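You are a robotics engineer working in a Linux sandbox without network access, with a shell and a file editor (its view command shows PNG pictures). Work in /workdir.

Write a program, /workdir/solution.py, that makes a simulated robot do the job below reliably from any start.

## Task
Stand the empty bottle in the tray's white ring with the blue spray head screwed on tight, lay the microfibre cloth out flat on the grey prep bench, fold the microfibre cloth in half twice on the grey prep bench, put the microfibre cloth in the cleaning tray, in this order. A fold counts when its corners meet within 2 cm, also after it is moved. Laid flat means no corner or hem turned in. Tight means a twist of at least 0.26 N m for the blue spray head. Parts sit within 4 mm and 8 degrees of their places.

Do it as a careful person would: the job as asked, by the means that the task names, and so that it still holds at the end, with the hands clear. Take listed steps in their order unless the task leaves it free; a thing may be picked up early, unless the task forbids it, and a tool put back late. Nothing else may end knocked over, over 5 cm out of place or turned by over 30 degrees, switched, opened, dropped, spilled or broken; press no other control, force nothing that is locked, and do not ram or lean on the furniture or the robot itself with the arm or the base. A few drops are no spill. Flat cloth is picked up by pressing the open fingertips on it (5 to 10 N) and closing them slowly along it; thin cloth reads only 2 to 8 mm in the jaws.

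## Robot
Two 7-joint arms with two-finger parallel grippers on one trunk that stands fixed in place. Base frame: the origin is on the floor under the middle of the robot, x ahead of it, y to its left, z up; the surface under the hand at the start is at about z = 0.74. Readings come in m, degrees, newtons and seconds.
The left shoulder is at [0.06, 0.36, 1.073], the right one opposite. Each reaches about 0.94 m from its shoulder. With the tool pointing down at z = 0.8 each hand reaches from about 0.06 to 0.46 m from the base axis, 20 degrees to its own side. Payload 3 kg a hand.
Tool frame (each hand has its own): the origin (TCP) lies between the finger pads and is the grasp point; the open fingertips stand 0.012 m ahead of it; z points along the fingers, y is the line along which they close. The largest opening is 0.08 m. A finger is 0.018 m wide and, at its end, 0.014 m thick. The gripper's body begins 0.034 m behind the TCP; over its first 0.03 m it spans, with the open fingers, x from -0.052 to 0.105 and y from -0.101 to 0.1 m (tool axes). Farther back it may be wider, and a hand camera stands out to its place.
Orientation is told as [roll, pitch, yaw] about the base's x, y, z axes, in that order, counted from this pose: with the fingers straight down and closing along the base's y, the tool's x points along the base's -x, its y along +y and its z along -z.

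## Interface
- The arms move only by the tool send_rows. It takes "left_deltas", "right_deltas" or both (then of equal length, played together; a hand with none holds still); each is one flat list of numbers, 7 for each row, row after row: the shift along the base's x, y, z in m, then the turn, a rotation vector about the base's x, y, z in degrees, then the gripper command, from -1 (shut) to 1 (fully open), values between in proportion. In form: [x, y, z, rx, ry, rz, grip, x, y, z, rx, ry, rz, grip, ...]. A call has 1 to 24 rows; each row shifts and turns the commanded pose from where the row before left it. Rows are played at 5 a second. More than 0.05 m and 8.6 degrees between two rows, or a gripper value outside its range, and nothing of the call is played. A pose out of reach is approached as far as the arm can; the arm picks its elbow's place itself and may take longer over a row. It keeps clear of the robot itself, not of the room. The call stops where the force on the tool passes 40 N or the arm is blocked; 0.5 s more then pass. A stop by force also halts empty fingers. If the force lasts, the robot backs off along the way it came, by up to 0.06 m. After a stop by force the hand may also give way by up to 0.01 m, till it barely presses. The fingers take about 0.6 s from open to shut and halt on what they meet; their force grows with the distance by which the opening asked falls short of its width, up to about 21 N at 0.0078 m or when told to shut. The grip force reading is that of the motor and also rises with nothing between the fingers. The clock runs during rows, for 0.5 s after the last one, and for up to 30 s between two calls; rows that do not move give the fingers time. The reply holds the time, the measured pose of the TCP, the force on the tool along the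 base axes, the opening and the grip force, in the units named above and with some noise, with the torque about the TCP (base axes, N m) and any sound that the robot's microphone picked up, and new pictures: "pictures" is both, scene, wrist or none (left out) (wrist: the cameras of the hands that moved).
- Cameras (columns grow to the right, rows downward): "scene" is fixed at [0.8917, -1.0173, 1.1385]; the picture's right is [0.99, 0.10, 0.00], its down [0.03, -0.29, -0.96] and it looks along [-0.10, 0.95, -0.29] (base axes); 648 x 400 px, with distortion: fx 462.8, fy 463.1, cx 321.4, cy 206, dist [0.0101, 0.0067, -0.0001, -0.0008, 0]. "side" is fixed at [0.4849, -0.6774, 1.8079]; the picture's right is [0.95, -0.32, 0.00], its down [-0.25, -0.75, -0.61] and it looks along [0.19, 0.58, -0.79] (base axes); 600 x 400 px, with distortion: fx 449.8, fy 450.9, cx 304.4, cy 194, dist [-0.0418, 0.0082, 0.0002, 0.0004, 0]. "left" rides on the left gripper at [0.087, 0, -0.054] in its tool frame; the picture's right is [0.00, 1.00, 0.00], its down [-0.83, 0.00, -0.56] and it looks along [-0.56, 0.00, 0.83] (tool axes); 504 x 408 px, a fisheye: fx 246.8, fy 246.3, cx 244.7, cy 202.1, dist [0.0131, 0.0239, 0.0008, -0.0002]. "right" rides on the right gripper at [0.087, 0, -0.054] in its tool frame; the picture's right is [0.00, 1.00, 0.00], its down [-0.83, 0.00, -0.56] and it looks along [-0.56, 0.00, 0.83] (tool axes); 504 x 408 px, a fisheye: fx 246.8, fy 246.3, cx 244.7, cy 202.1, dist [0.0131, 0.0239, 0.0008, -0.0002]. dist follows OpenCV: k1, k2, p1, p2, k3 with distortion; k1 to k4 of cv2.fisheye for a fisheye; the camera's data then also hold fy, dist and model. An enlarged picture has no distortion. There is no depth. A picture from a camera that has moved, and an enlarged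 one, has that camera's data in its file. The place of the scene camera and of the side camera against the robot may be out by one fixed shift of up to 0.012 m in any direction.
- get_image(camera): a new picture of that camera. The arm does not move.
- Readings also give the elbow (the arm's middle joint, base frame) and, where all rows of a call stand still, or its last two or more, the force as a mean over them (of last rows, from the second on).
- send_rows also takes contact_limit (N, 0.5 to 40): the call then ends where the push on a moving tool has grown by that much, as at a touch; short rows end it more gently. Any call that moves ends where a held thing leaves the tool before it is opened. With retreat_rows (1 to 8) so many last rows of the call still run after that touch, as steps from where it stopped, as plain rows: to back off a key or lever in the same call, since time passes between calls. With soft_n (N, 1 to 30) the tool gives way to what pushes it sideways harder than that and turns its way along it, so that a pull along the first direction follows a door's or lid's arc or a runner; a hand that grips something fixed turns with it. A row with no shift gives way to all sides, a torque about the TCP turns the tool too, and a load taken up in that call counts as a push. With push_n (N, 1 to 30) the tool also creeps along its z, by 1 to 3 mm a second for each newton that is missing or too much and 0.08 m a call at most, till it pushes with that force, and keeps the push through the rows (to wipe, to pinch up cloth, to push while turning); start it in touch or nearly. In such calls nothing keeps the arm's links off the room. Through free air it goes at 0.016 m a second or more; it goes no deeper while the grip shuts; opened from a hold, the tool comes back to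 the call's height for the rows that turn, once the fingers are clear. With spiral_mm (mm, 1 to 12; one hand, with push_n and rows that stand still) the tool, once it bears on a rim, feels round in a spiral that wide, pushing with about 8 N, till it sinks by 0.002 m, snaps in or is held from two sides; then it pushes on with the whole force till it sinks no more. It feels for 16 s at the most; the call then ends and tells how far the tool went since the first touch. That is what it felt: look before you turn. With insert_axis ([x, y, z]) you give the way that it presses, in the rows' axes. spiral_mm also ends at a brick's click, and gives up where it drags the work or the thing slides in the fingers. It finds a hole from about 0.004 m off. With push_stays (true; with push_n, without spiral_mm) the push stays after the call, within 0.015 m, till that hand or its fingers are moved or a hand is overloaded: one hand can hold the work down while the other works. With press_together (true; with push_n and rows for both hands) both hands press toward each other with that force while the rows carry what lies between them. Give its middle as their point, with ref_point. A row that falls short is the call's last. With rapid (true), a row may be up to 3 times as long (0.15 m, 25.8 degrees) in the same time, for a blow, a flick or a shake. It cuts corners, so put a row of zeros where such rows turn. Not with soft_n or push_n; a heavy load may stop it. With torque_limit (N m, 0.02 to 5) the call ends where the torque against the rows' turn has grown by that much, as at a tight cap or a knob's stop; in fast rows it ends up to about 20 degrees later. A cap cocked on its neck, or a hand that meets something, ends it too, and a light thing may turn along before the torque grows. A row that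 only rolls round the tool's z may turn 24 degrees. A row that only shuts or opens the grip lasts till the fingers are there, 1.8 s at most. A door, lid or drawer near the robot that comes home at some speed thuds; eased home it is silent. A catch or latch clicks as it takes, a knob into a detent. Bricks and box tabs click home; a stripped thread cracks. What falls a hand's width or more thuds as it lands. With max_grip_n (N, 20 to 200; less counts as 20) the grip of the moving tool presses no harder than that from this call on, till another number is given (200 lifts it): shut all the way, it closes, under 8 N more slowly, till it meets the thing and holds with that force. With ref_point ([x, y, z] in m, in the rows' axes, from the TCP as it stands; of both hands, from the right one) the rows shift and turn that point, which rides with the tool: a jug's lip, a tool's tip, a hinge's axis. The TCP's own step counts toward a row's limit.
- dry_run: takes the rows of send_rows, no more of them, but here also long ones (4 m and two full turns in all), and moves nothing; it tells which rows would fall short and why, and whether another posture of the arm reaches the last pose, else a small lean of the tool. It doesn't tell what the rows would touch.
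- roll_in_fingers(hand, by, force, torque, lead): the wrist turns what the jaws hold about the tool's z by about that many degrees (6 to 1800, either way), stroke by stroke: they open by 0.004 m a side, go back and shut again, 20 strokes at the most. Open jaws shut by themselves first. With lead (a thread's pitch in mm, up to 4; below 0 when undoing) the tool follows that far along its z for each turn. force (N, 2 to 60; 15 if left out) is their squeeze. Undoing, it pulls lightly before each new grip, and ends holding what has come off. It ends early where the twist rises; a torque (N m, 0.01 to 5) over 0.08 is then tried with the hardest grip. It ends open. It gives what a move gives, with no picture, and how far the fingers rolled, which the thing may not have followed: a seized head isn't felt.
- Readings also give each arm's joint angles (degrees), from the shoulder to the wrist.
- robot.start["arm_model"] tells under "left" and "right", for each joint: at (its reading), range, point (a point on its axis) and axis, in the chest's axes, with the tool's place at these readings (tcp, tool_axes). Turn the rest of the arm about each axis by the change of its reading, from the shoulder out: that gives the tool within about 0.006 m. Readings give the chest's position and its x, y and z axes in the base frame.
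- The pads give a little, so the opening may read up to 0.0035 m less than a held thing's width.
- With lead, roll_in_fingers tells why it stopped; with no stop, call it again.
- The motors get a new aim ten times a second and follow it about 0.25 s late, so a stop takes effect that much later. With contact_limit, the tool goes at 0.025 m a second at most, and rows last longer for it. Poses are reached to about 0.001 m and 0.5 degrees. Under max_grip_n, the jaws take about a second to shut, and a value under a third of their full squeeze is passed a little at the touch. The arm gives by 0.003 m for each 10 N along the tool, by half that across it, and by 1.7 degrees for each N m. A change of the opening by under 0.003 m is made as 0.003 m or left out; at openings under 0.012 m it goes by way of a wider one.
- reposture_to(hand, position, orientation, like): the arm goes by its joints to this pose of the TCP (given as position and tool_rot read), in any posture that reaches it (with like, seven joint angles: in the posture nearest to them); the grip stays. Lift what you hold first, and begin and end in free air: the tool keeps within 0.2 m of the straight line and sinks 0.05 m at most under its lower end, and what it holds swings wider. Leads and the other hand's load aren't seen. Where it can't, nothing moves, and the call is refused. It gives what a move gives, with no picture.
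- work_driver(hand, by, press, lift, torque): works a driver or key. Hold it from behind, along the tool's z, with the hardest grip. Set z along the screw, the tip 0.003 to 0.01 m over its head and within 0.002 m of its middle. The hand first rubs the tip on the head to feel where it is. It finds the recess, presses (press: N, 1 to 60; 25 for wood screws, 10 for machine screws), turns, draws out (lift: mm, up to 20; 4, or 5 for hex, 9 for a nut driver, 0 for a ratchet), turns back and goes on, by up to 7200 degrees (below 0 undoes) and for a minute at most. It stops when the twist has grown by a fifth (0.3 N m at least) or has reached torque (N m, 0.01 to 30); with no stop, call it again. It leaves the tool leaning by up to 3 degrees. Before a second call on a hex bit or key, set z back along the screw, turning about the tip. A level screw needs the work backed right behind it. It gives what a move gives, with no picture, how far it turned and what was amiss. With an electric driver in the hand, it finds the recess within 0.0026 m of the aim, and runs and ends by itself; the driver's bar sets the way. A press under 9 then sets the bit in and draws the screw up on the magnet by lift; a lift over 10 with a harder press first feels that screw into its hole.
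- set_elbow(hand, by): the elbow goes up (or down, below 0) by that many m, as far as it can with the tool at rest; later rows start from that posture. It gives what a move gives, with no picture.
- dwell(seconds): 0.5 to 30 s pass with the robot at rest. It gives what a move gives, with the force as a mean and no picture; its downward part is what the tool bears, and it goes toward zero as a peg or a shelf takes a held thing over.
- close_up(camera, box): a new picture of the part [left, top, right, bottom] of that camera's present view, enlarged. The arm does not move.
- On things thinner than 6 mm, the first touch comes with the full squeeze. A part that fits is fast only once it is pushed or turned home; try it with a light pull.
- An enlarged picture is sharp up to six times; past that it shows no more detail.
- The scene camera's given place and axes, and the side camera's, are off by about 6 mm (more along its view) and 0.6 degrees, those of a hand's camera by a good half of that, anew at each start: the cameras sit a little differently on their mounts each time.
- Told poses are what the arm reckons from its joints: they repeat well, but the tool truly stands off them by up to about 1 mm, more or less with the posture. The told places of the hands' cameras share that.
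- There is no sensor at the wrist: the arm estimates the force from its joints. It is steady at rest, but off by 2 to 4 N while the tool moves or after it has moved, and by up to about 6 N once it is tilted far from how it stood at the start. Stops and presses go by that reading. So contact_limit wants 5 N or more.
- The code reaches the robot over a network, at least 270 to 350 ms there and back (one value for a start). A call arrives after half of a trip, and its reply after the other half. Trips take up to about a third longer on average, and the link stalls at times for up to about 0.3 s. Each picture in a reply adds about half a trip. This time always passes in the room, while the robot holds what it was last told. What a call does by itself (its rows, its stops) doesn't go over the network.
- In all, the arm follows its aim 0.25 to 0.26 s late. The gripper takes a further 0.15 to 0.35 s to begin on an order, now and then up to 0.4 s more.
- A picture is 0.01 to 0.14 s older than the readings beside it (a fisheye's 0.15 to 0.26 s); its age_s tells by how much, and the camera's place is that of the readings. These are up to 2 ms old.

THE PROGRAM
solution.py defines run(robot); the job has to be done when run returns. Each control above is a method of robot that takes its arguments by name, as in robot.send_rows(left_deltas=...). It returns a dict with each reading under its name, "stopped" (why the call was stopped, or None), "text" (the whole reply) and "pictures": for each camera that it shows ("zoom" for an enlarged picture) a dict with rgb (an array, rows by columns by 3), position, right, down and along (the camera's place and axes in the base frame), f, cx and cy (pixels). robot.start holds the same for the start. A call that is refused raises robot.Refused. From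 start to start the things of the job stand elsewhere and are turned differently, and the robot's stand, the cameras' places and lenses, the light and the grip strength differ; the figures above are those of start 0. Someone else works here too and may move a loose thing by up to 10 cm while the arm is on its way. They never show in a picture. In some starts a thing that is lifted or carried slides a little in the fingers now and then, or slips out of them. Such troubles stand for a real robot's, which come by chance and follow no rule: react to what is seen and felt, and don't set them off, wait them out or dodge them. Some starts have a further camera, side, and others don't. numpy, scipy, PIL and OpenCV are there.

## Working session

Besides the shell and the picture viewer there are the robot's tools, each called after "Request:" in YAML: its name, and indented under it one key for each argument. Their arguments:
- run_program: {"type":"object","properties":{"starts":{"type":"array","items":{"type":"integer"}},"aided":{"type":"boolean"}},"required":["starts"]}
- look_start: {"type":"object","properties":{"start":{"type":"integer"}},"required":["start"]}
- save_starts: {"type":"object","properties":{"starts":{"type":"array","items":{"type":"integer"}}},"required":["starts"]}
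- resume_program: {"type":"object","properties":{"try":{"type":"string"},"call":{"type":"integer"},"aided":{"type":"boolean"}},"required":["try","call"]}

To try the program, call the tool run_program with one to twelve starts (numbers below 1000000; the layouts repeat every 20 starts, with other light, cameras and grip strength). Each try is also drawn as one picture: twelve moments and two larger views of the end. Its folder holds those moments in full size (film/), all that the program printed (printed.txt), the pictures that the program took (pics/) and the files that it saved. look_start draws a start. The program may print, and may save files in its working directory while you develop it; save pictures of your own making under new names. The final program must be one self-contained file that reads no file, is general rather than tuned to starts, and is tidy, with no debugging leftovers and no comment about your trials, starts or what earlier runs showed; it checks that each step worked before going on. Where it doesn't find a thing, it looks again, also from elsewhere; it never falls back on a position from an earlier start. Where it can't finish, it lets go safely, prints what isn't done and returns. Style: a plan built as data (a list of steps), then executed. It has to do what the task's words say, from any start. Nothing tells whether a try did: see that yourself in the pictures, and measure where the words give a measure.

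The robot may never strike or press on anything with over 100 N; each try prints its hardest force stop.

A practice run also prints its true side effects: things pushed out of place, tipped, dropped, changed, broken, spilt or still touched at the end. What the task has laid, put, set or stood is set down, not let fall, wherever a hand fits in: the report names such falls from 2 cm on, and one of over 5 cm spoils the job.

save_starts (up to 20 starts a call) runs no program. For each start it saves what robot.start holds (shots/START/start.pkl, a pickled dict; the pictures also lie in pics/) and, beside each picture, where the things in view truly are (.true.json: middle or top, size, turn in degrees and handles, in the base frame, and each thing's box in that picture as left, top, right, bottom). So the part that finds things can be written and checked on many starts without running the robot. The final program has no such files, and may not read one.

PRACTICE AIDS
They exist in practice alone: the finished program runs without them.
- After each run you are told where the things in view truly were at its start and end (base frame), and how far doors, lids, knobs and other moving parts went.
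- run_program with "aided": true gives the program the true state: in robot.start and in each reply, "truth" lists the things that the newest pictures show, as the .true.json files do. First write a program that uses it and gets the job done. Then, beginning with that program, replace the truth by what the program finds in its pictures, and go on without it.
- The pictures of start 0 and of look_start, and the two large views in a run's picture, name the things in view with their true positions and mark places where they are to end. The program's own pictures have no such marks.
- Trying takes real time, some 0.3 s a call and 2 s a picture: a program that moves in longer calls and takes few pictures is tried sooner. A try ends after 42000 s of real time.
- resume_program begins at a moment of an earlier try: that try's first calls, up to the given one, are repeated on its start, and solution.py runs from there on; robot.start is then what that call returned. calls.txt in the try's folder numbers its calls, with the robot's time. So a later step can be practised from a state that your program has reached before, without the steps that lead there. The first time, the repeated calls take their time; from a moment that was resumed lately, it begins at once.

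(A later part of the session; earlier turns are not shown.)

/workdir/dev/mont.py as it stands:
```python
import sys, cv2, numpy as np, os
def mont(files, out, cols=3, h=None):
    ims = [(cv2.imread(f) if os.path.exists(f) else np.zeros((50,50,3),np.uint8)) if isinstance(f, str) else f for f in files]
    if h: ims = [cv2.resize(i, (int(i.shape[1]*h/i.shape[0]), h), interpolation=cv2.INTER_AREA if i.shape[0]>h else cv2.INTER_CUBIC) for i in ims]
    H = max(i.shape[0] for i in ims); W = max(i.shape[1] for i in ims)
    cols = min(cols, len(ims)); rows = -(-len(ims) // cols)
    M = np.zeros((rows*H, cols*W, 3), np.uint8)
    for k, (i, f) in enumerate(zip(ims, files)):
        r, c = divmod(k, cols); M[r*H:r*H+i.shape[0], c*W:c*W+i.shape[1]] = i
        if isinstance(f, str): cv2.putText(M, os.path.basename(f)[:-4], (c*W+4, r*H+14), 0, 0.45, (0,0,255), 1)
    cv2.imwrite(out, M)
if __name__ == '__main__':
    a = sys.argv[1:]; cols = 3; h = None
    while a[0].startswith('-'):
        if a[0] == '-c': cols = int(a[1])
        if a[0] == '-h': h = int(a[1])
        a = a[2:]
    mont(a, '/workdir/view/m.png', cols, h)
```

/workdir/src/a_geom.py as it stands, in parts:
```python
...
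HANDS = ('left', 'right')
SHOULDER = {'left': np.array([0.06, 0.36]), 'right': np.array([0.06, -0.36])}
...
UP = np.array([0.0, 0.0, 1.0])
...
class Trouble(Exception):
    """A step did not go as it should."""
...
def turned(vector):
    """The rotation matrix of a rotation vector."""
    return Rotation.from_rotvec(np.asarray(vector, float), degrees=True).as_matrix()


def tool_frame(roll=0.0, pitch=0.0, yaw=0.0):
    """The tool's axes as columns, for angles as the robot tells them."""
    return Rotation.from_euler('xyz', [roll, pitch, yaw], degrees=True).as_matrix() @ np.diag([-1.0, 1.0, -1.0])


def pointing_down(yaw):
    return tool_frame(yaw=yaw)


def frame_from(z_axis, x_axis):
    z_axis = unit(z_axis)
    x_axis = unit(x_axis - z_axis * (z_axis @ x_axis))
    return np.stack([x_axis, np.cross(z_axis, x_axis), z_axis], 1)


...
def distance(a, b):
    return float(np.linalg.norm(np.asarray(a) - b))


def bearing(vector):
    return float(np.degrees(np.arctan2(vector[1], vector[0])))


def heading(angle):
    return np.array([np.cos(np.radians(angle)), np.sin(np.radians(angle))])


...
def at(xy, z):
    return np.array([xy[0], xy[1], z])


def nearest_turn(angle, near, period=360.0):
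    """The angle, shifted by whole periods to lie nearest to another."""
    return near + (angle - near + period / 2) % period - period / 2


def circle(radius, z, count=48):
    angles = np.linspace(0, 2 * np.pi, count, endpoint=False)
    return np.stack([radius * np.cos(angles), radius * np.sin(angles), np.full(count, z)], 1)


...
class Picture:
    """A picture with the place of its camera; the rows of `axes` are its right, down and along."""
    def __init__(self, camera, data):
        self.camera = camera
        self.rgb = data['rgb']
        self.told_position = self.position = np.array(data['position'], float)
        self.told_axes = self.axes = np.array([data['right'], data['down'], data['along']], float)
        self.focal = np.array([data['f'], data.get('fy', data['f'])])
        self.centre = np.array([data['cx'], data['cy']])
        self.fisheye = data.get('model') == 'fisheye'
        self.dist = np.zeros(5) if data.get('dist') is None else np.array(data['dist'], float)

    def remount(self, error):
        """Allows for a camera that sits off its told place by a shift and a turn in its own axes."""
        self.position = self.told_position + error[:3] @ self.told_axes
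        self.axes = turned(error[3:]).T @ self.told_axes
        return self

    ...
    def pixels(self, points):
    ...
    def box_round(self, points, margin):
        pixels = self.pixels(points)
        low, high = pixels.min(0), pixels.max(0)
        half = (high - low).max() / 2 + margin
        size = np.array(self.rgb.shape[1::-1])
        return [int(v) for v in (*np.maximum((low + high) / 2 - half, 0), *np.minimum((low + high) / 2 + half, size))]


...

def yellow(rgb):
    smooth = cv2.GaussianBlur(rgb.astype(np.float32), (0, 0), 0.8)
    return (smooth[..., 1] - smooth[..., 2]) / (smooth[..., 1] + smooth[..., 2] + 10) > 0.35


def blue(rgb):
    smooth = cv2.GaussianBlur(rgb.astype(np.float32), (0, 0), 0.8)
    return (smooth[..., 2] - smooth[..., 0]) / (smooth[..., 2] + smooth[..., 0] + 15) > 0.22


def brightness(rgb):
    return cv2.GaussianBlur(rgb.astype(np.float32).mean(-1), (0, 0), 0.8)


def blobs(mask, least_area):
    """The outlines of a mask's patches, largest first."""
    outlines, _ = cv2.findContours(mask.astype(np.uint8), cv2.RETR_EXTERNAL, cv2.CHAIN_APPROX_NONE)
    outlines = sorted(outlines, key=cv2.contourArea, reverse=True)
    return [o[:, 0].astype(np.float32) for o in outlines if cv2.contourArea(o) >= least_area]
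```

View /workdir/view/m.png

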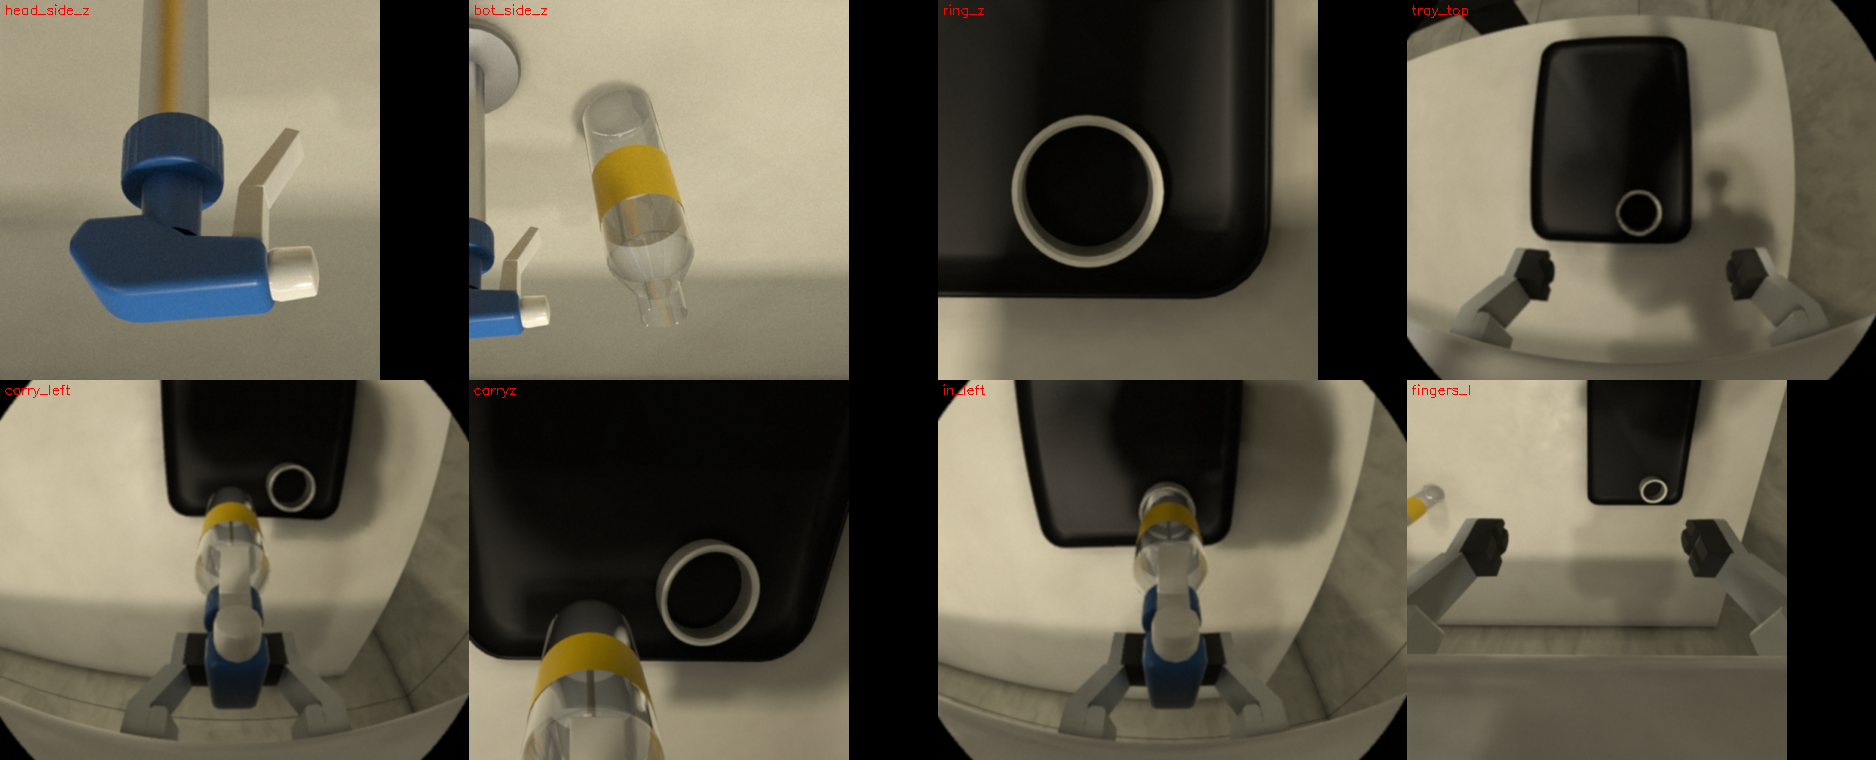

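```bash
cd /workdir; cat > src/c_body.py <<'E'


# ---------------------------------------------------------------- the robot

# A waypoint of one hand; what is None stays as it is. `step` is the longest shift of a row on the way to it.
To = namedtuple('To', 'place frame opening rows step ramp', defaults=(None, None, None, 1, None, False))
OPEN, SHUT = 0.08, 0.0


def wait(rows):
    return To(rows=rows)


def grip_command(opening):
    return float(np.clip(2 * opening / OPEN - 1, -1, 1))


class Body:
    """Moves the hands through waypoints, takes pictures and keeps the newest readings."""

    def __init__(self, robot):
        self.robot = robot
        self.readings = dict(robot.start)
        self.cameras = list(robot.start['pictures'])
        self.mounts = {hand: Mount() for hand in HANDS}
        self.openings = {hand: self.width(hand) for hand in HANDS}
        self.aims = {}

    def place(self, hand):
        return np.array(self.readings[hand + '_position'])

    def frame(self, hand):
        return tool_frame(*self.readings[hand + '_tool_rot'])

    def yaw(self, hand):
        """The hand's turn about the vertical, counted round the middle of its wrist's range."""
        return nearest_turn(bearing(-self.frame(hand)[:2, 0]), middle_yaw(hand, self.place(hand)))

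    def width(self, hand):
        return self.readings[hand + '_width']

    def aim(self, hand):
        return self.aims.get(hand) or (self.place(hand), self.frame(hand))

    def picture(self, camera, box=None):
        if box is None:
            reply = self.robot.get_image(camera=camera)
        else:
            reply = self.robot.close_up(camera=camera, box=box)
        self.readings.update(reply)
        picture = Picture(camera, reply['pictures'][camera if box is None else 'zoom'])
        return picture.remount(self.mounts[camera].error) if camera in self.mounts else picture

    def move(self, step=0.045, turn=12.0, may_stop=False, left=None, right=None, **options):
        """Plays both hands' waypoints in time with each other. Returns why the robot stopped early, if it did."""
        paths = {hand: [path] if isinstance(path, To) else path
                 for hand, path in zip(HANDS, (left, right)) if path}
        rows, ends = self._rows(paths, step, turn)
        if any(np.linalg.norm(row[:3]) > 0.0499 or np.linalg.norm(row[3:6]) > 8.55
               for hand in rows for row in rows[hand]):
            options['rapid'] = True
        for first in range(0, max(map(len, rows.values())), 24):
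            part = {hand: rows[hand][first:first + 24] for hand in rows}
            deltas = {hand + '_deltas': np.ravel(part[hand]).tolist() for hand in part}
            reply = self.robot.send_rows(**deltas, **options)
            self.readings.update(reply)
            self.openings.update({hand: (part[hand][-1][6] + 1) * OPEN / 2 for hand in part})
            stop = reply['stopped'] or ('a pose is out of reach' if 'out of reach' in reply['text'] else None)
            if stop:
                self.aims.clear()
                if may_stop:
                    return stop
                raise Trouble(stop)
        for hand in paths:
            self.aims[hand] = None if 'push_n' in options else ends[hand]
        return None

    def _rows(self, paths, step, turn):
        state = {hand: (*self.aim(hand), grip_command(self.openings[hand])) for hand in paths}
        rows = {hand: [] for hand in paths}
        for index in range(max(map(len, paths.values()))):
            legs, count = {}, 1
            for hand, path in paths.items():
                goal = path[index] if index < len(path) else To()
                place, frame, grip = state[hand]
                state[hand] = (place if goal.place is None else np.asarray(goal.place, float),
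                               frame if goal.frame is None else goal.frame,
                               grip if goal.opening is None else grip_command(goal.opening))
                shift = state[hand][0] - place
                swing = Rotation.from_matrix(state[hand][1] @ frame.T).as_rotvec(degrees=True)
                count = max(count, goal.rows, int(np.ceil(np.linalg.norm(shift) / (goal.step or step) - 1e-6)),
                            int(np.ceil(np.linalg.norm(swing) / turn - 1e-6)))
                legs[hand] = (np.concatenate([shift, swing]), grip if goal.ramp else state[hand][2], state[hand][2])
            for hand, (change, grip_before, grip_after) in legs.items():
                grips = np.linspace(grip_before, grip_after, count + 1)[1:]
                rows[hand] += [[*(change / count), grip] for grip in grips]
        return rows, {hand: state[hand][:2] for hand in paths}


def middle_yaw(hand, place):
    """The yaw at which the wrist can turn about 135 degrees either way."""
    return bearing(place[:2] - SHOULDER[hand]) + (45 if hand == 'right' else -45)
E
cat > /tmp/collect.py <<'E'

class Mount:
    error = np.zeros(6)
import pickle, os
def run(robot):
    b = Body(robot); tr = {}
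    def save(name, cam, box=None):
        p = b.picture(cam, box); r = b.readings
        for t in r.get('truth') or []: tr[t['name']] = t
        pickle.dump({'pic': r['pictures'][cam if box is None else 'zoom'], 'truth': list(tr.values()), 'read': {k: v for k, v in r.items() if k not in ('pictures', 'arm_model')}}, open(name + '.pkl', 'wb'))
        cv2.imwrite(name + '.png', p.rgb[:, :, ::-1]); return p
    b.move(left=[To([0.46, 0.36, 1.15], tool_frame(0, 8, 0)), wait(1)], right=[To([0.46, -0.12, 1.15], tool_frame(0, 8, 0)), wait(1)], step=0.06)
    for c in b.cameras: save('survey_' + c, c)
    h = tr['blue spray head']; s = np.array(h['centre'][:2]) + 0.006 * heading(h['yaw']); ring = np.array(tr['kit tray']['top'][:2]) + [0.138, 0.045]; bo = np.array(tr['empty spray bottle']['centre'][:2])
    ml, mr = middle_yaw('left', ring), middle_yaw('right', s)
    for k, (dy, zl, zr) in enumerate([(-120, 0.94, 0.98), (-75, 0.84, 0.96), (-30, 1.02, 1.03), (15, 0.94, 0.98), (60, 0.84, 0.96), (100, 1.02, 1.03), (125, 0.94, 0.98)]):
        b.move(left=[To(at(ring, zl), pointing_down(ml + dy)), wait(2)], right=[To(at(s, zr), pointing_down(mr + dy)), wait(2)], step=0.06, turn=20)
        p = save('ring%d' % k, 'left'); save('ringz%d' % k, 'left', p.box_round(circle(0.03, 0.765) + at(ring, 0), 10))
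        p = save('head%d' % k, 'right'); save('headz%d' % k, 'right', p.box_round(circle(0.035, 0.912) + at(s, 0), 10))
    R = frame_from(np.array([0, -1, -0.05]), UP)
    b.move(left=[To(at(bo + [0, 0.2], 1.02), pointing_down(-30)), To(at(bo + [0, 0.2], 0.93), R), wait(2)], right=[To(at(s, 1.0), pointing_down(mr)), To(at(bo + [0, -0.03], 1.0))], step=0.06, turn=20, may_stop=True)
    box = lambda p: p.box_round(np.concatenate([circle(0.025, 0.78), circle(0.025, 0.83)]) + at(bo, 0), 10)
    p = save('lab_r', 'right'); save('labz_r', 'right', box(p))
    for k, (dx, d, z) in enumerate([(0, 0.2, 0.93), (0.03, 0.16, 0.85), (0, 0.11, 0.815), (0, 0.055, 0.815)]):
        b.move(left=[To(at(bo + [dx, d], z)), wait(2)], step=0.03)
        p = save('lab%d' % k, 'left'); save('labz%d' % k, 'left', box(p))
    print(b.readings['time'])
E
cat src/a_geom.py src/c_body.py /tmp/collect.py > solution.py; python -c "import solution"
```

```text
(no output)
```

Request:
run_program:
  starts: [2,3,15,16,17,18,19]
  aided: true

```text
start 2: the program ran to its end; ended at 50 s after 55 calls; force stops 0; side effects: none; picture: runs/023_start2/film.png
truly, at the start (base frame, m): empty spray bottle middle [0.721, 0.084, 0.822], turned -57.0 degrees; blue spray head middle [0.739, -0.025, 0.844], turned -77.0 degrees; microfibre cloth middle [0.529, -0.143, 0.761], its own corners [[0.486, -0.037, 0.747], [0.507, -0.18, 0.742], [0.487, -0.129, 0.804], [0.608, -0.043, 0.742]], 30% lying open; grey prep bench top [0.765, 0.2, 0.74], turned -90.0 degrees; kit tray top [0.543, 0.51, 0.744], turned -90.0 degrees; new spray trigger middle [0.734, -0.007, 0.902], turned to -0.0 degrees (shut 0.0, open 22.0); steel stand middle [0.74, -0.031, 0.816], turned -77.0 degrees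; cleaning tray middle [0.575, 0.51, 0.753], turned -90.0 degrees
truly, at the end (base frame, m): empty spray bottle middle [0.721, 0.084, 0.822], turned -57.0 degrees; blue spray head middle [0.739, -0.025, 0.844], turned -77.0 degrees; microfibre cloth middle [0.529, -0.143, 0.761], its own corners [[0.486, -0.037, 0.747], [0.507, -0.18, 0.742], [0.487, -0.129, 0.804], [0.608, -0.043, 0.742]], 30% lying open; grey prep bench top [0.765, 0.2, 0.74], turned -90.0 degrees; kit tray top [0.543, 0.51, 0.744], turned -90.0 degrees; new spray trigger middle [0.734, -0.007, 0.902], turned to -0.0 degrees (shut 0.0, open 22.0); steel stand middle [0.74, -0.031, 0.816], turned -77.0 degrees; cleaning tray middle [0.575, 0.51, 0.753], turned -90.0 degrees
truly, parts that move: new spray trigger turns from 0 (shut) to 22 (open) degrees: -0 at the start, -0 to -0 on the way, -0 at the end
49.0

start 3: the program ran to its end; ended at 45 s after 55 calls; force stops 0; side effects: none; picture: runs/023_start3/film.png
truly, at the start (base frame, m): empty spray bottle middle [0.663, 0.08, 0.822], turned -126.0 degrees; blue spray head middle [0.656, -0.028, 0.844], turned -110.0 degrees; microfibre cloth middle [0.479, -0.143, 0.761], its own corners [[0.436, -0.037, 0.747], [0.457, -0.18, 0.742], [0.437, -0.129, 0.804], [0.558, -0.043, 0.742]], 30% lying open; grey prep bench top [0.715, 0.2, 0.74], turned -90.0 degrees; kit tray top [0.493, 0.51, 0.744], turned -90.0 degrees; new spray trigger middle [0.662, -0.01, 0.902], turned to -0.0 degrees (shut 0.0, open 22.0); steel stand middle [0.654, -0.033, 0.816], turned -110.0 degrees; cleaning tray middle [0.525, 0.51, 0.753], turned -90.0 degrees
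truly, at the end (base frame, m): empty spray bottle middle [0.663, 0.08, 0.822], turned -126.0 degrees; blue spray head middle [0.656, -0.028, 0.844], turned -110.0 degrees; microfibre cloth middle [0.479, -0.143, 0.761], its own corners [[0.436, -0.037, 0.747], [0.457, -0.18, 0.742], [0.437, -0.129, 0.804], [0.558, -0.043, 0.742]], 30% lying open; grey prep bench top [0.715, 0.2, 0.74], turned -90.0 degrees; kit tray top [0.493, 0.51, 0.744], turned -90.0 degrees; new spray trigger middle [0.662, -0.01, 0.902], turned to -0.0 degrees (shut 0.0, open 22.0); steel stand middle [0.654, -0.033, 0.816], turned -110.0 degrees; cleaning tray middle [0.525, 0.51, 0.753], turned -90.0 degrees
truly, parts that move: new spray trigger turns from 0 (shut) to 22 (open) degrees: -0 at the start, -0 to -0 on the way, -0 at the end
43.6

start 15: the program ran to its end; ended at 47 s after 55 calls; force stops 0; side effects: none; picture: runs/023_start15/film.png
truly, at the start (base frame, m): empty spray bottle middle [0.637, -0.012, 0.822], turned -104.0 degrees; blue spray head middle [0.589, -0.13, 0.844], turned -95.0 degrees; microfibre cloth middle [0.429, -0.243, 0.761], its own corners [[0.386, -0.137, 0.747], [0.407, -0.28, 0.742], [0.387, -0.229, 0.804], [0.508, -0.143, 0.742]], 30% lying open; grey prep bench top [0.665, 0.1, 0.74], turned -90.0 degrees; kit tray top [0.443, 0.41, 0.744], turned -90.0 degrees; new spray trigger middle [0.591, -0.111, 0.902], turned to -0.0 degrees (shut 0.0, open 22.0); steel stand middle [0.589, -0.136, 0.816], turned -95.0 degrees; cleaning tray middle [0.475, 0.41, 0.753], turned -90.0 degrees
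truly, at the end (base frame, m): empty spray bottle middle [0.637, -0.012, 0.822], turned -104.0 degrees; blue spray head middle [0.589, -0.13, 0.844], turned -95.0 degrees; microfibre cloth middle [0.429, -0.243, 0.761], its own corners [[0.386, -0.137, 0.747], [0.407, -0.28, 0.742], [0.387, -0.229, 0.804], [0.508, -0.143, 0.742]], 30% lying open; grey prep bench top [0.665, 0.1, 0.74], turned -90.0 degrees; kit tray top [0.443, 0.41, 0.744], turned -90.0 degrees; new spray trigger middle [0.591, -0.111, 0.902], turned to -0.0 degrees (shut 0.0, open 22.0); steel stand middle [0.589, -0.136, 0.816], turned -95.0 degrees; cleaning tray middle [0.475, 0.41, 0.753], turned -90.0 degrees; rim block box middle [0.685, -0.24, 0.5], turned -90.0 degrees
truly, parts that move: new spray trigger turns from 0 (shut) to 22 (open) degrees: -0 at the start, -0 to -0 on the way, -0 at the end
46.1

start 16: the program ran to its end; ended at 44 s after 55 calls; force stops 0; side effects: none; picture: runs/023_start16/film.png
truly, at the start (base frame, m): empty spray bottle middle [0.569, 0.05, 0.822], turned -80.0 degrees; blue spray head middle [0.574, -0.064, 0.844], turned -71.0 degrees; microfibre cloth middle [0.379, -0.143, 0.761], its own corners [[0.336, -0.037, 0.747], [0.357, -0.18, 0.742], [0.337, -0.129, 0.804], [0.458, -0.043, 0.742]], 30% lying open; grey prep bench top [0.615, 0.2, 0.74], turned -90.0 degrees; kit tray top [0.393, 0.51, 0.744], turned -90.0 degrees; new spray trigger middle [0.568, -0.046, 0.902], turned to -0.0 degrees (shut 0.0, open 22.0); steel stand middle [0.576, -0.07, 0.816], turned -71.0 degrees
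truly, at the end (base frame, m): empty spray bottle middle [0.569, 0.05, 0.822], turned -80.0 degrees; blue spray head middle [0.574, -0.064, 0.844], turned -71.0 degrees; microfibre cloth middle [0.379, -0.143, 0.761], its own corners [[0.336, -0.037, 0.747], [0.357, -0.18, 0.742], [0.337, -0.129, 0.804], [0.458, -0.043, 0.742]], 30% lying open; grey prep bench top [0.615, 0.2, 0.74], turned -90.0 degrees; kit tray top [0.393, 0.51, 0.744], turned -90.0 degrees; new spray trigger middle [0.568, -0.046, 0.902], turned to -0.0 degrees (shut 0.0, open 22.0); steel stand middle [0.576, -0.07, 0.816], turned -71.0 degrees; rim block box middle [0.635, -0.14, 0.5], turned -90.0 degrees; cleaning tray middle [0.425, 0.51, 0.753], turned -90.0 degrees; descaler box middle [0.755, -0.14, 0.503], turned -90.0 degrees
truly, parts that move: new spray trigger turns from 0 (shut) to 22 (open) degrees: -0 at the start, -0 to -0 on the way, -0 at the end
43.4

start 17: the program ran to its end; ended at 49 s after 55 calls; force stops 0; side effects: none; picture: runs/023_start17/film.png
truly, at the start (base frame, m): empty spray bottle middle [0.569, -0.005, 0.822], turned -88.0 degrees; blue spray head middle [0.542, -0.154, 0.844], turned -108.0 degrees; microfibre cloth middle [0.379, -0.243, 0.761], its own corners [[0.336, -0.137, 0.747], [0.357, -0.28, 0.742], [0.337, -0.229, 0.804], [0.458, -0.143, 0.742]], 30% lying open; grey prep bench top [0.615, 0.1, 0.74], turned -90.0 degrees; kit tray top [0.393, 0.41, 0.744], turned -90.0 degrees; new spray trigger middle [0.547, -0.136, 0.902], turned to -0.0 degrees (shut 0.0, open 22.0); steel stand middle [0.54, -0.16, 0.816], turned -108.0 degrees
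truly, at the end (base frame, m): empty spray bottle middle [0.569, -0.005, 0.822], turned -88.0 degrees; blue spray head middle [0.542, -0.154, 0.844], turned -108.0 degrees; microfibre cloth middle [0.379, -0.243, 0.761], its own corners [[0.336, -0.137, 0.747], [0.357, -0.28, 0.742], [0.337, -0.229, 0.804], [0.458, -0.143, 0.742]], 30% lying open; grey prep bench top [0.615, 0.1, 0.74], turned -90.0 degrees; kit tray top [0.393, 0.41, 0.744], turned -90.0 degrees; new spray trigger middle [0.547, -0.136, 0.902], turned to -0.0 degrees (shut 0.0, open 22.0); steel stand middle [0.54, -0.16, 0.816], turned -108.0 degrees; cleaning tray middle [0.425, 0.41, 0.753], turned -90.0 degrees
truly, parts that move: new spray trigger turns from 0 (shut) to 22 (open) degrees: -0 at the start, -0 to -0 on the way, -0 at the end
48.0

start 18: the program ran to its end; ended at 47 s after 55 calls; force stops 0; side effects: none; picture: runs/023_start18/film.png
truly, at the start (base frame, m): empty spray bottle middle [0.56, 0.034, 0.822], turned -100.0 degrees; blue spray head middle [0.544, -0.109, 0.844], turned -83.0 degrees; microfibre cloth middle [0.379, -0.193, 0.761], its own corners [[0.336, -0.087, 0.747], [0.357, -0.23, 0.742], [0.337, -0.179, 0.804], [0.458, -0.093, 0.742]], 30% lying open; grey prep bench top [0.615, 0.15, 0.74], turned -90.0 degrees; kit tray top [0.393, 0.46, 0.744], turned -90.0 degrees; new spray trigger middle [0.542, -0.09, 0.902], turned to -0.0 degrees (shut 0.0, open 22.0); steel stand middle [0.545, -0.115, 0.816], turned -83.0 degrees
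truly, at the end (base frame, m): empty spray bottle middle [0.56, 0.034, 0.822], turned -100.0 degrees; blue spray head middle [0.544, -0.109, 0.844], turned -83.0 degrees; microfibre cloth middle [0.379, -0.193, 0.761], its own corners [[0.336, -0.087, 0.747], [0.357, -0.23, 0.742], [0.337, -0.179, 0.804], [0.458, -0.093, 0.742]], 30% lying open; grey prep bench top [0.615, 0.15, 0.74], turned -90.0 degrees; kit tray top [0.393, 0.46, 0.744], turned -90.0 degrees; new spray trigger middle [0.542, -0.09, 0.902], turned to -0.0 degrees (shut 0.0, open 22.0); steel stand middle [0.545, -0.115, 0.816], turned -83.0 degrees; cleaning tray middle [0.425, 0.46, 0.753], turned -90.0 degrees
truly, parts that move: new spray trigger turns from 0 (shut) to 22 (open) degrees: -0 at the start, -0 to -0 on the way, -0 at the end
45.7

start 19: the program ran to its end; ended at 49 s after 55 calls; force stops 0; side effects: none; picture: runs/023_start19/film.png
truly, at the start (base frame, m): empty spray bottle middle [0.592, 0.142, 0.822], turned -110.0 degrees; blue spray head middle [0.574, 0.029, 0.844], turned -121.0 degrees; microfibre cloth middle [0.429, -0.093, 0.761], its own corners [[0.386, 0.013, 0.747], [0.407, -0.13, 0.742], [0.387, -0.079, 0.804], [0.508, 0.007, 0.742]], 30% lying open; grey prep bench top [0.665, 0.25, 0.74], turned -90.0 degrees; kit tray top [0.443, 0.56, 0.744], turned -90.0 degrees; new spray trigger middle [0.584, 0.045, 0.902], turned to -0.0 degrees (shut 0.0, open 22.0); steel stand middle [0.571, 0.024, 0.816], turned -121.0 degrees
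truly, at the end (base frame, m): empty spray bottle middle [0.592, 0.142, 0.822], turned -110.0 degrees; blue spray head middle [0.574, 0.029, 0.844], turned -121.0 degrees; microfibre cloth middle [0.429, -0.093, 0.761], its own corners [[0.386, 0.013, 0.747], [0.407, -0.13, 0.742], [0.387, -0.079, 0.804], [0.508, 0.007, 0.742]], 30% lying open; grey prep bench top [0.665, 0.25, 0.74], turned -90.0 degrees; kit tray top [0.443, 0.56, 0.744], turned -90.0 degrees; new spray trigger middle [0.584, 0.045, 0.902], turned to -0.0 degrees (shut 0.0, open 22.0); steel stand middle [0.571, 0.024, 0.816], turned -121.0 degrees; cleaning tray middle [0.475, 0.56, 0.753], turned -90.0 degrees; rim block box middle [0.685, -0.09, 0.5], turned -90.0 degrees
truly, parts that move: new spray trigger turns from 0 (shut) to 22 (open) degrees: -0 at the start, -0 to -0 on the way, -0 at the end
47.6
```

```bash
cd /workdir; python dev/mont.py -c 7 -h 230 runs/023_start{2,3,15,16,17,18,19}/survey_left.png runs/023_start{2,3,15,16,17,18,19}/survey_right.png runs/023_start3/headz?.png runs/023_start15/ringz?.png runs/023_start17/{labz_r,labz0,labz1,labz2,labz3,lab2,lab3}.png; python -c "
import cv2; i=cv2.imread('view/m.png'); print(i.shape); cv2.imwrite('view/m.png',cv2.resize(i,None,fx=0.85,fy=0.85,interpolation=cv2.INTER_AREA))"
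```

```text
(1150, 1988, 3)
```

View /workdir/view/m.png

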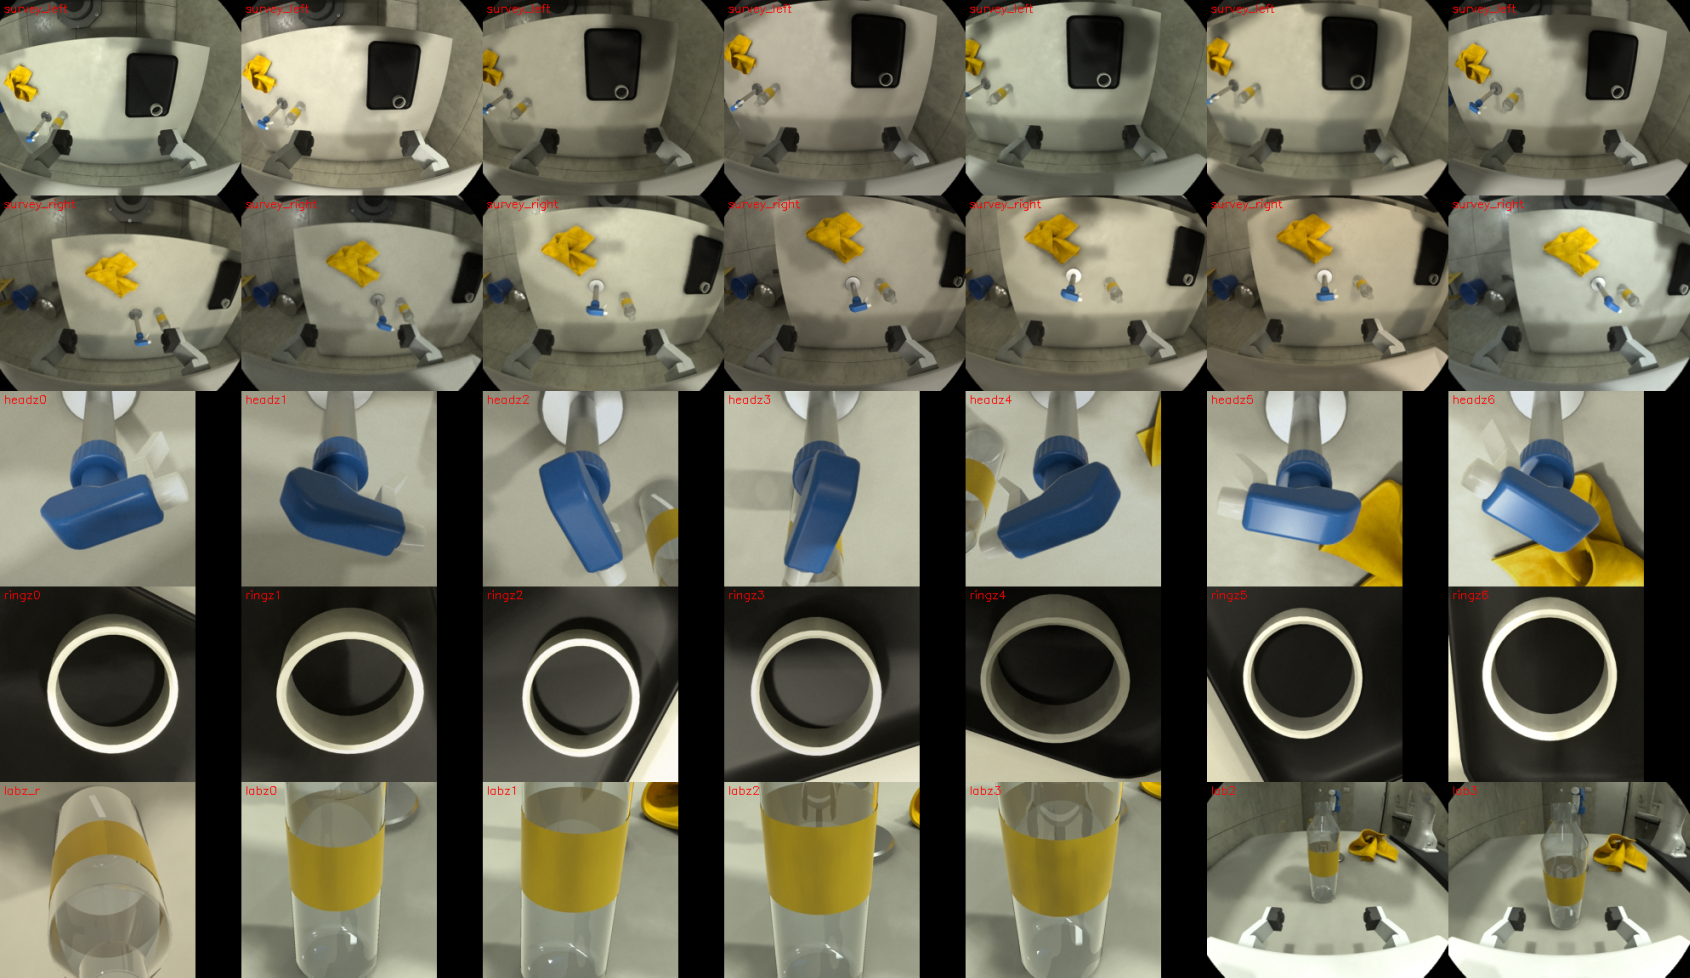

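```bash
cd /workdir; cat > dev/off.py <<'E'
import sys; sys.path.insert(0,'/workdir/src'); sys.path.insert(0,'/workdir/dev')
from a_geom import *
import pickle, glob, os
from mont import mont
np.set_printoptions(suppress=True, linewidth=200)
def load(f,cam,P=Picture):
    d=pickle.load(open(f,'rb')); p=P(cam,d['pic']); p.truth={t['name']:t for t in d['truth'] or []}; p.read=d['read']; return p
ST=(2,3,15,16,17,18,19)
E
cat > /tmp/fit0.py <<'E'
import sys; sys.path.insert(0,'/workdir/dev')
from off import *
from scipy.sparse import lil_matrix
K=np.stack([heading(a) for a in np.arange(0,360,10)])
def head_pts(s):
    rc,z0,z1=s[:3]; b=s[3:].reshape(-1,3)
    return np.concatenate([circle(rc,z0),circle(rc,z1),b,b*[1,-1,1]])
s0=np.array([14,-41,-27, -26,6,-17, -24,9,-19, -13,8.5,-3, -11,6.5,0, 24,6,-2, 26,8,-5, 26,8,-16, -22,7,-9])/1000.
data=[]; T0=[]
for i,st in enumerate(ST):
    for k in range(7):
        p=load(f'/workdir/runs/023_start{st}/headz{k}.pkl','right'); o=blobs(blue(p.rgb),200)[0]; data.append((i,p,(o@K.T).max(0)+0.5))
    h=p.truth['blue spray head']; ax=(np.array(h['centre'][:2])+0.0058*heading(h['yaw'])+p.truth['steel stand']['centre'][:2])/2; T0.append([*ax,h['yaw']+180])
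n=len(s0)
def res(x,draw=False):
    s=x[:n]/1000; out=[]; ims=[]; E=x[n:].reshape(-1,9); H=head_pts(s)
    for i,p,o in data:
        e=E[i]; p.remount(np.r_[e[:3]/1000,e[3:6]]); ax=T0[i][:2]+e[6:8]/1000
        P=H@turned([0,0,T0[i][2]+e[8]]).T+at(ax,0.933); uv=p.pixels(P)
        r=((uv@K.T).max(0)-o)*distance(p.position,at(ax,0.918))/p.focal[0]*1000
        out.append(r/0.4)
        if draw and i==1:
            im=p.rgb[:,:,::-1].copy(); cv2.polylines(im,[cv2.convexHull(uv.astype(np.int32))],True,(0,0,255),1); ims.append(im)
    if draw: mont(ims,'/workdir/view/m.png',7,260); print(np.round(np.array(out).std(1).reshape(-1,7)*0.4,2))
    return np.concatenate(out+[(E/[2.5,2.5,2.5,.3,.3,.3,.7,.7,.4]).ravel(),(x[:n]-s0*1000)/4])
x=least_squares(res,np.r_[s0*1000,np.zeros(9*len(ST))],loss='soft_l1',max_nfev=30).x
print(np.round(x[:n],1).reshape(-1,3).tolist()); print(np.round(x[n:].reshape(-1,9),2)); res(x,True)
for st in ST:
    p=load(f'/workdir/runs/023_start{st}/lab2.pkl','left'); f=cv2.GaussianBlur(p.rgb.astype(np.float32),(0,0),0.8); r=(f[...,1]-f[...,2])/(f[...,1]+f[...,2]+10); g=f[...,1]/f[...,0].clip(1)
    b=p.truth['empty spray bottle']['centre']; c=p.pixels(at(np.array(b[:2])+[0,0.024],0.805))
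    m=cv2.erode(yellow(p.rgb).astype(np.uint8),np.ones((5,5))); _,L=cv2.connectedComponents(m); lab=L==L[int(c[1]),int(c[0])]; cl=(m>0)&~lab
    print(st,'label',np.percentile(r[lab],[2,50,98]).round(2),np.percentile(g[lab],[2,50,98]).round(2),'cloth',np.percentile(r[cl],[5,50,98]).round(2),np.percentile(g[cl],[2,50,98]).round(2))
E
time python /tmp/fit0.py
```

```text
[[9.2, -85.2, -35.9], [-28.9, 7.1, -51.8], [-27.6, 8.5, -53.2], [-17.2, 8.8, -37.3], [-10.2, 0.2, -28.5], [21.2, 6.5, -36.0], [19.7, 8.6, -35.9], [20.8, 7.3, -43.6], [-22.3, 8.0, -40.4]]
[[ -1.6  -21.05  33.05   0.03  -0.15   0.14   0.18   2.83   0.34]
 [  1.14 -18.08  26.66   0.57  -0.22  -0.15   1.26   3.87   0.03]
 [  2.35 -19.94  39.99   0.02  -0.4   -0.01  -0.46   3.57   0.36]
 [ -0.34 -17.25  39.43   0.16   0.19  -0.02  -1.08   3.06  -0.25]
 [ -3.61 -12.72  30.04   0.96   0.2    0.     0.8    3.7   -0.17]
 [  1.96 -14.29  22.36   0.43   0.09   0.54   0.82   4.07   0.67]
 [  0.77 -16.21  35.66   1.12   0.25   0.09   1.07   3.24  -0.08]]
[[0.95 4.49 1.21 0.75 2.05 0.62 1.34]
 [1.03 1.48 1.09 0.75 2.95 0.96 3.19]
 [0.98 3.68 1.07 0.16 2.86 0.42 1.11]
 [0.82 1.12 1.07 0.93 1.67 0.38 1.07]
 [3.08 3.92 1.   0.42 3.29 2.92 3.16]
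 [2.71 4.07 0.59 0.43 2.07 2.62 1.  ]
 [1.26 1.64 0.17 1.92 1.47 1.09 2.73]]
2 label [0.55 0.62 0.65] [0.84 0.86 0.87] cloth [0.65 0.84 0.92] [0.58 0.77 0.82]
3 label [0.55 0.61 0.64] [0.79 0.8  0.81] cloth [0.72 0.86 0.93] [0.57 0.73 0.79]
15 label [0.56 0.62 0.65] [0.8  0.81 0.83] cloth [0.73 0.86 0.94] [0.57 0.75 0.79]
16 label [0.01 0.06 0.12] [0.71 0.97 1.  ] cloth [0.58 0.79 0.93] [0.59 0.76 0.8 ]
17 label [0.   0.07 0.13] [0.84 1.02 1.05] cloth [0.57 0.8  0.94] [0.62 0.81 0.86]
18 label [0.55 0.6  0.64] [0.81 0.82 0.83] cloth [0.77 0.89 0.95] [0.6  0.75 0.81]
19 label [0.54 0.58 0.61] [0.81 0.82 0.84] cloth [0.72 0.87 0.94] [0.6  0.75 0.8 ]
real	0m10.246s
user	0m12.536s
sys	0m0.240s
```

View /workdir/view/m.png

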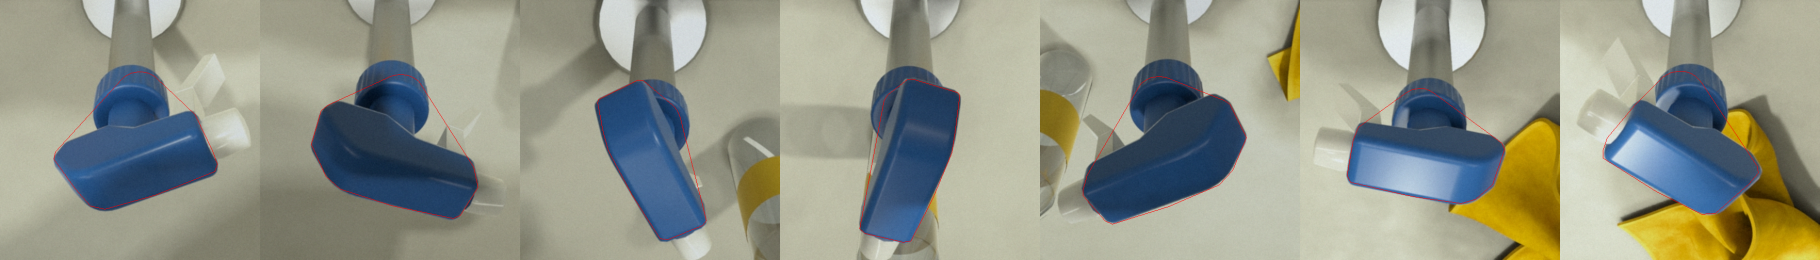

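```bash
cd /workdir; sed -i 's|out.append(r/0.4)|out.append(np.sign(r)*np.sqrt(np.log1p((r/0.5)**2)) if ROB else r/1.0)|; s|x=least_squares(res,np.r_\[s0\*1000,np.zeros(9\*len(ST))\],loss=.soft_l1.,max_nfev=30).x|ROB=False; x=least_squares(res,np.r_[s0*1000,np.zeros(9*len(ST))],max_nfev=15).x; ROB=True; x=least_squares(res,x,max_nfev=30).x; ROB=False|; s|\*0.4,2|,2|; s|im=p.rgb\[:,:,::-1\].copy();|im=p.rgb[:,:,::-1].copy(); im[blue(p.rgb),1]+=60;|; /^for st in ST:$/,$d' /tmp/fit0.py; python /tmp/fit0.py
```

```text
[[4.1, -30.2, -27.0], [-26.0, 7.1, -19.7], [-24.8, 8.5, -20.5], [-12.7, 8.8, -4.2], [-13.6, 4.5, -1.4], [23.7, 8.7, -3.2], [25.2, 6.6, -3.3], [24.3, 7.7, -14.5], [-19.0, 8.2, -7.9]]
[[-1.77 -3.65  3.25 -0.12 -0.1   0.15  0.98 -0.65  0.24]
 [ 1.03 -0.81 -3.26  0.32 -0.17 -0.07  0.32  0.43  0.13]
 [ 2.07 -2.33 10.53 -0.11 -0.26  0.02 -0.65 -0.06  0.37]
 [-0.35  0.5   9.49  0.13  0.18 -0.06  0.2  -0.37 -0.29]
 [-3.63  2.99  1.01 -0.07  0.17  0.01 -0.23  0.37 -0.28]
 [ 1.82  1.94 -6.98 -0.3   0.17  0.5   1.17  0.67  0.63]
 [ 0.81 -0.27  5.99  0.32  0.24  0.09 -0.63  0.13 -0.08]]
[[4.75 0.79 4.2  0.15 0.27 3.64 5.81]
 [5.52 5.96 2.4  0.15 0.62 4.56 0.31]
 [4.99 0.59 3.26 0.14 0.53 3.44 5.57]
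 [4.2  6.03 4.03 0.25 0.3  3.1  5.38]
 [0.34 1.21 0.14 0.18 0.59 0.82 0.57]
 [0.81 0.57 3.03 0.17 0.28 0.48 5.25]
 [5.6  5.34 0.16 0.28 5.95 4.28 0.83]]
```

View /workdir/view/m.png

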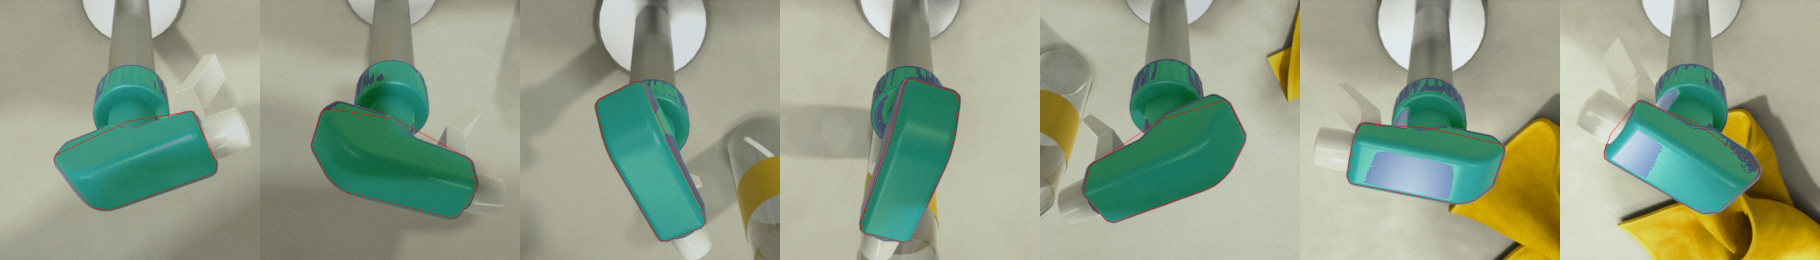

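```bash
cd /workdir; python - <<'E'
s=open('src/a_geom.py').read()
s=s.replace("self.rgb = data['rgb']","self.rgb = without_cast(data['rgb'])")
s=s.replace('''def yellow(rgb):
    smooth = cv2.GaussianBlur(rgb.astype(np.float32), (0, 0), 0.8)
    return (smooth[..., 1] - smooth[..., 2]) / (smooth[..., 1] + smooth[..., 2] + 10) > 0.35


def blue(rgb):
    smooth = cv2.GaussianBlur(rgb.astype(np.float32), (0, 0), 0.8)
    return (smooth[..., 2] - smooth[..., 0]) / (smooth[..., 2] + smooth[..., 0] + 15) > 0.22


def brightness(rgb):
    return cv2.GaussianBlur(rgb.astype(np.float32).mean(-1), (0, 0), 0.8)
''','''def without_cast(rgb):
    """The picture, smoothed a little and balanced so that its greyish parts are neutral."""
    rgb = cv2.GaussianBlur(rgb.astype(np.float32), (0, 0), 0.8)
    low, high = rgb.min(-1), rgb.max(-1)
    greyish = rgb[(low > 0.6 * high) & (low > 40) & (high < 245)]
    if len(greyish) < 100:
        return rgb
    return rgb / np.median(greyish / greyish.mean(1, keepdims=True), axis=0)


def yellowness(rgb):
    return (rgb[..., 1] - rgb[..., 2]) / (rgb[..., 1] + rgb[..., 2] + 10)


def yellow(rgb):
    return yellowness(rgb) > 0.3


def blue(rgb):
    return (rgb[..., 2] - rgb[..., 0]) / (rgb[..., 2] + rgb[..., 0] + 20) > 0.14
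''')
open('src/a_geom.py','w').write(s)
E
sed -i 's|im=p.rgb\[:,:,::-1\].copy();|im=p.rgb[:,:,::-1].clip(0,190).astype(np.uint8);|; s|(x\[:n\]-s0\*1000)/4|(x[:n]-s0*1000)/3|; s|\[14,-41,-27,|[14,-48,-32,|' /tmp/fit0.py; sed -i 's|^ROB=False; x=|ROB=False; res(np.r_[s0*1000,np.zeros(9*len(ST))],True); os.rename("/workdir/view/m.png","/workdir/view/m0.png"); x=|' /tmp/fit0.py; python /tmp/fit0.py; python dev/mont.py -c 1 view/m0.png view/m.png
```

```text
[[3.03 2.58 1.91 1.62 2.   2.35 2.67]
 [1.26 1.17 1.43 1.09 1.32 1.47 1.17]
 [2.23 2.05 1.16 1.45 2.22 1.22 2.2 ]
 [1.33 1.26 1.75 1.25 0.91 1.82 1.3 ]
 [3.8  4.13 3.67 3.71 3.74 3.67 3.91]
 [2.9  3.11 2.68 3.29 4.04 3.56 3.77]
 [1.77 1.32 0.86 1.07 1.49 1.46 1.63]]
[[14.0, -53.9, -33.9], [-26.0, 6.5, -17.4], [-25.3, 8.4, -17.5], [-15.8, 8.9, -4.1], [-10.3, 8.8, -1.9], [24.1, 8.8, -1.5], [25.8, 6.1, -1.5], [25.4, 8.1, -10.1], [-19.6, 7.0, -6.4]]
[[-1.71 -2.94  1.9  -0.19 -0.11  0.11  1.03 -0.96  0.21]
 [ 1.17 -0.15 -4.73  0.24 -0.23 -0.09  0.24  0.17  0.16]
 [ 2.05 -1.76  9.1  -0.22 -0.24  0.   -0.71 -0.33  0.32]
 [-0.32  1.18  8.03  0.05  0.17 -0.09  0.31 -0.69 -0.32]
 [-3.52  3.86 -0.16 -0.09  0.12  0.05 -0.28  0.08 -0.17]
 [ 1.7   2.95 -7.92 -0.27  0.23  0.45  1.22  0.36  0.51]
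 [ 0.86  0.13  4.21  0.15  0.22  0.08 -0.82 -0.12 -0.07]]
[[0.42 0.17 0.14 0.12 0.2  0.16 0.19]
 [0.14 0.13 0.14 0.13 0.22 0.15 0.26]
 [0.24 0.13 0.16 0.12 0.16 0.12 0.13]
 [0.25 0.13 0.16 0.21 0.23 0.15 0.13]
 [0.13 0.13 0.15 0.13 0.2  0.11 0.18]
 [0.24 0.12 0.17 0.18 0.14 0.16 0.11]
 [0.11 0.13 0.12 0.2  0.21 0.15 0.26]]
```

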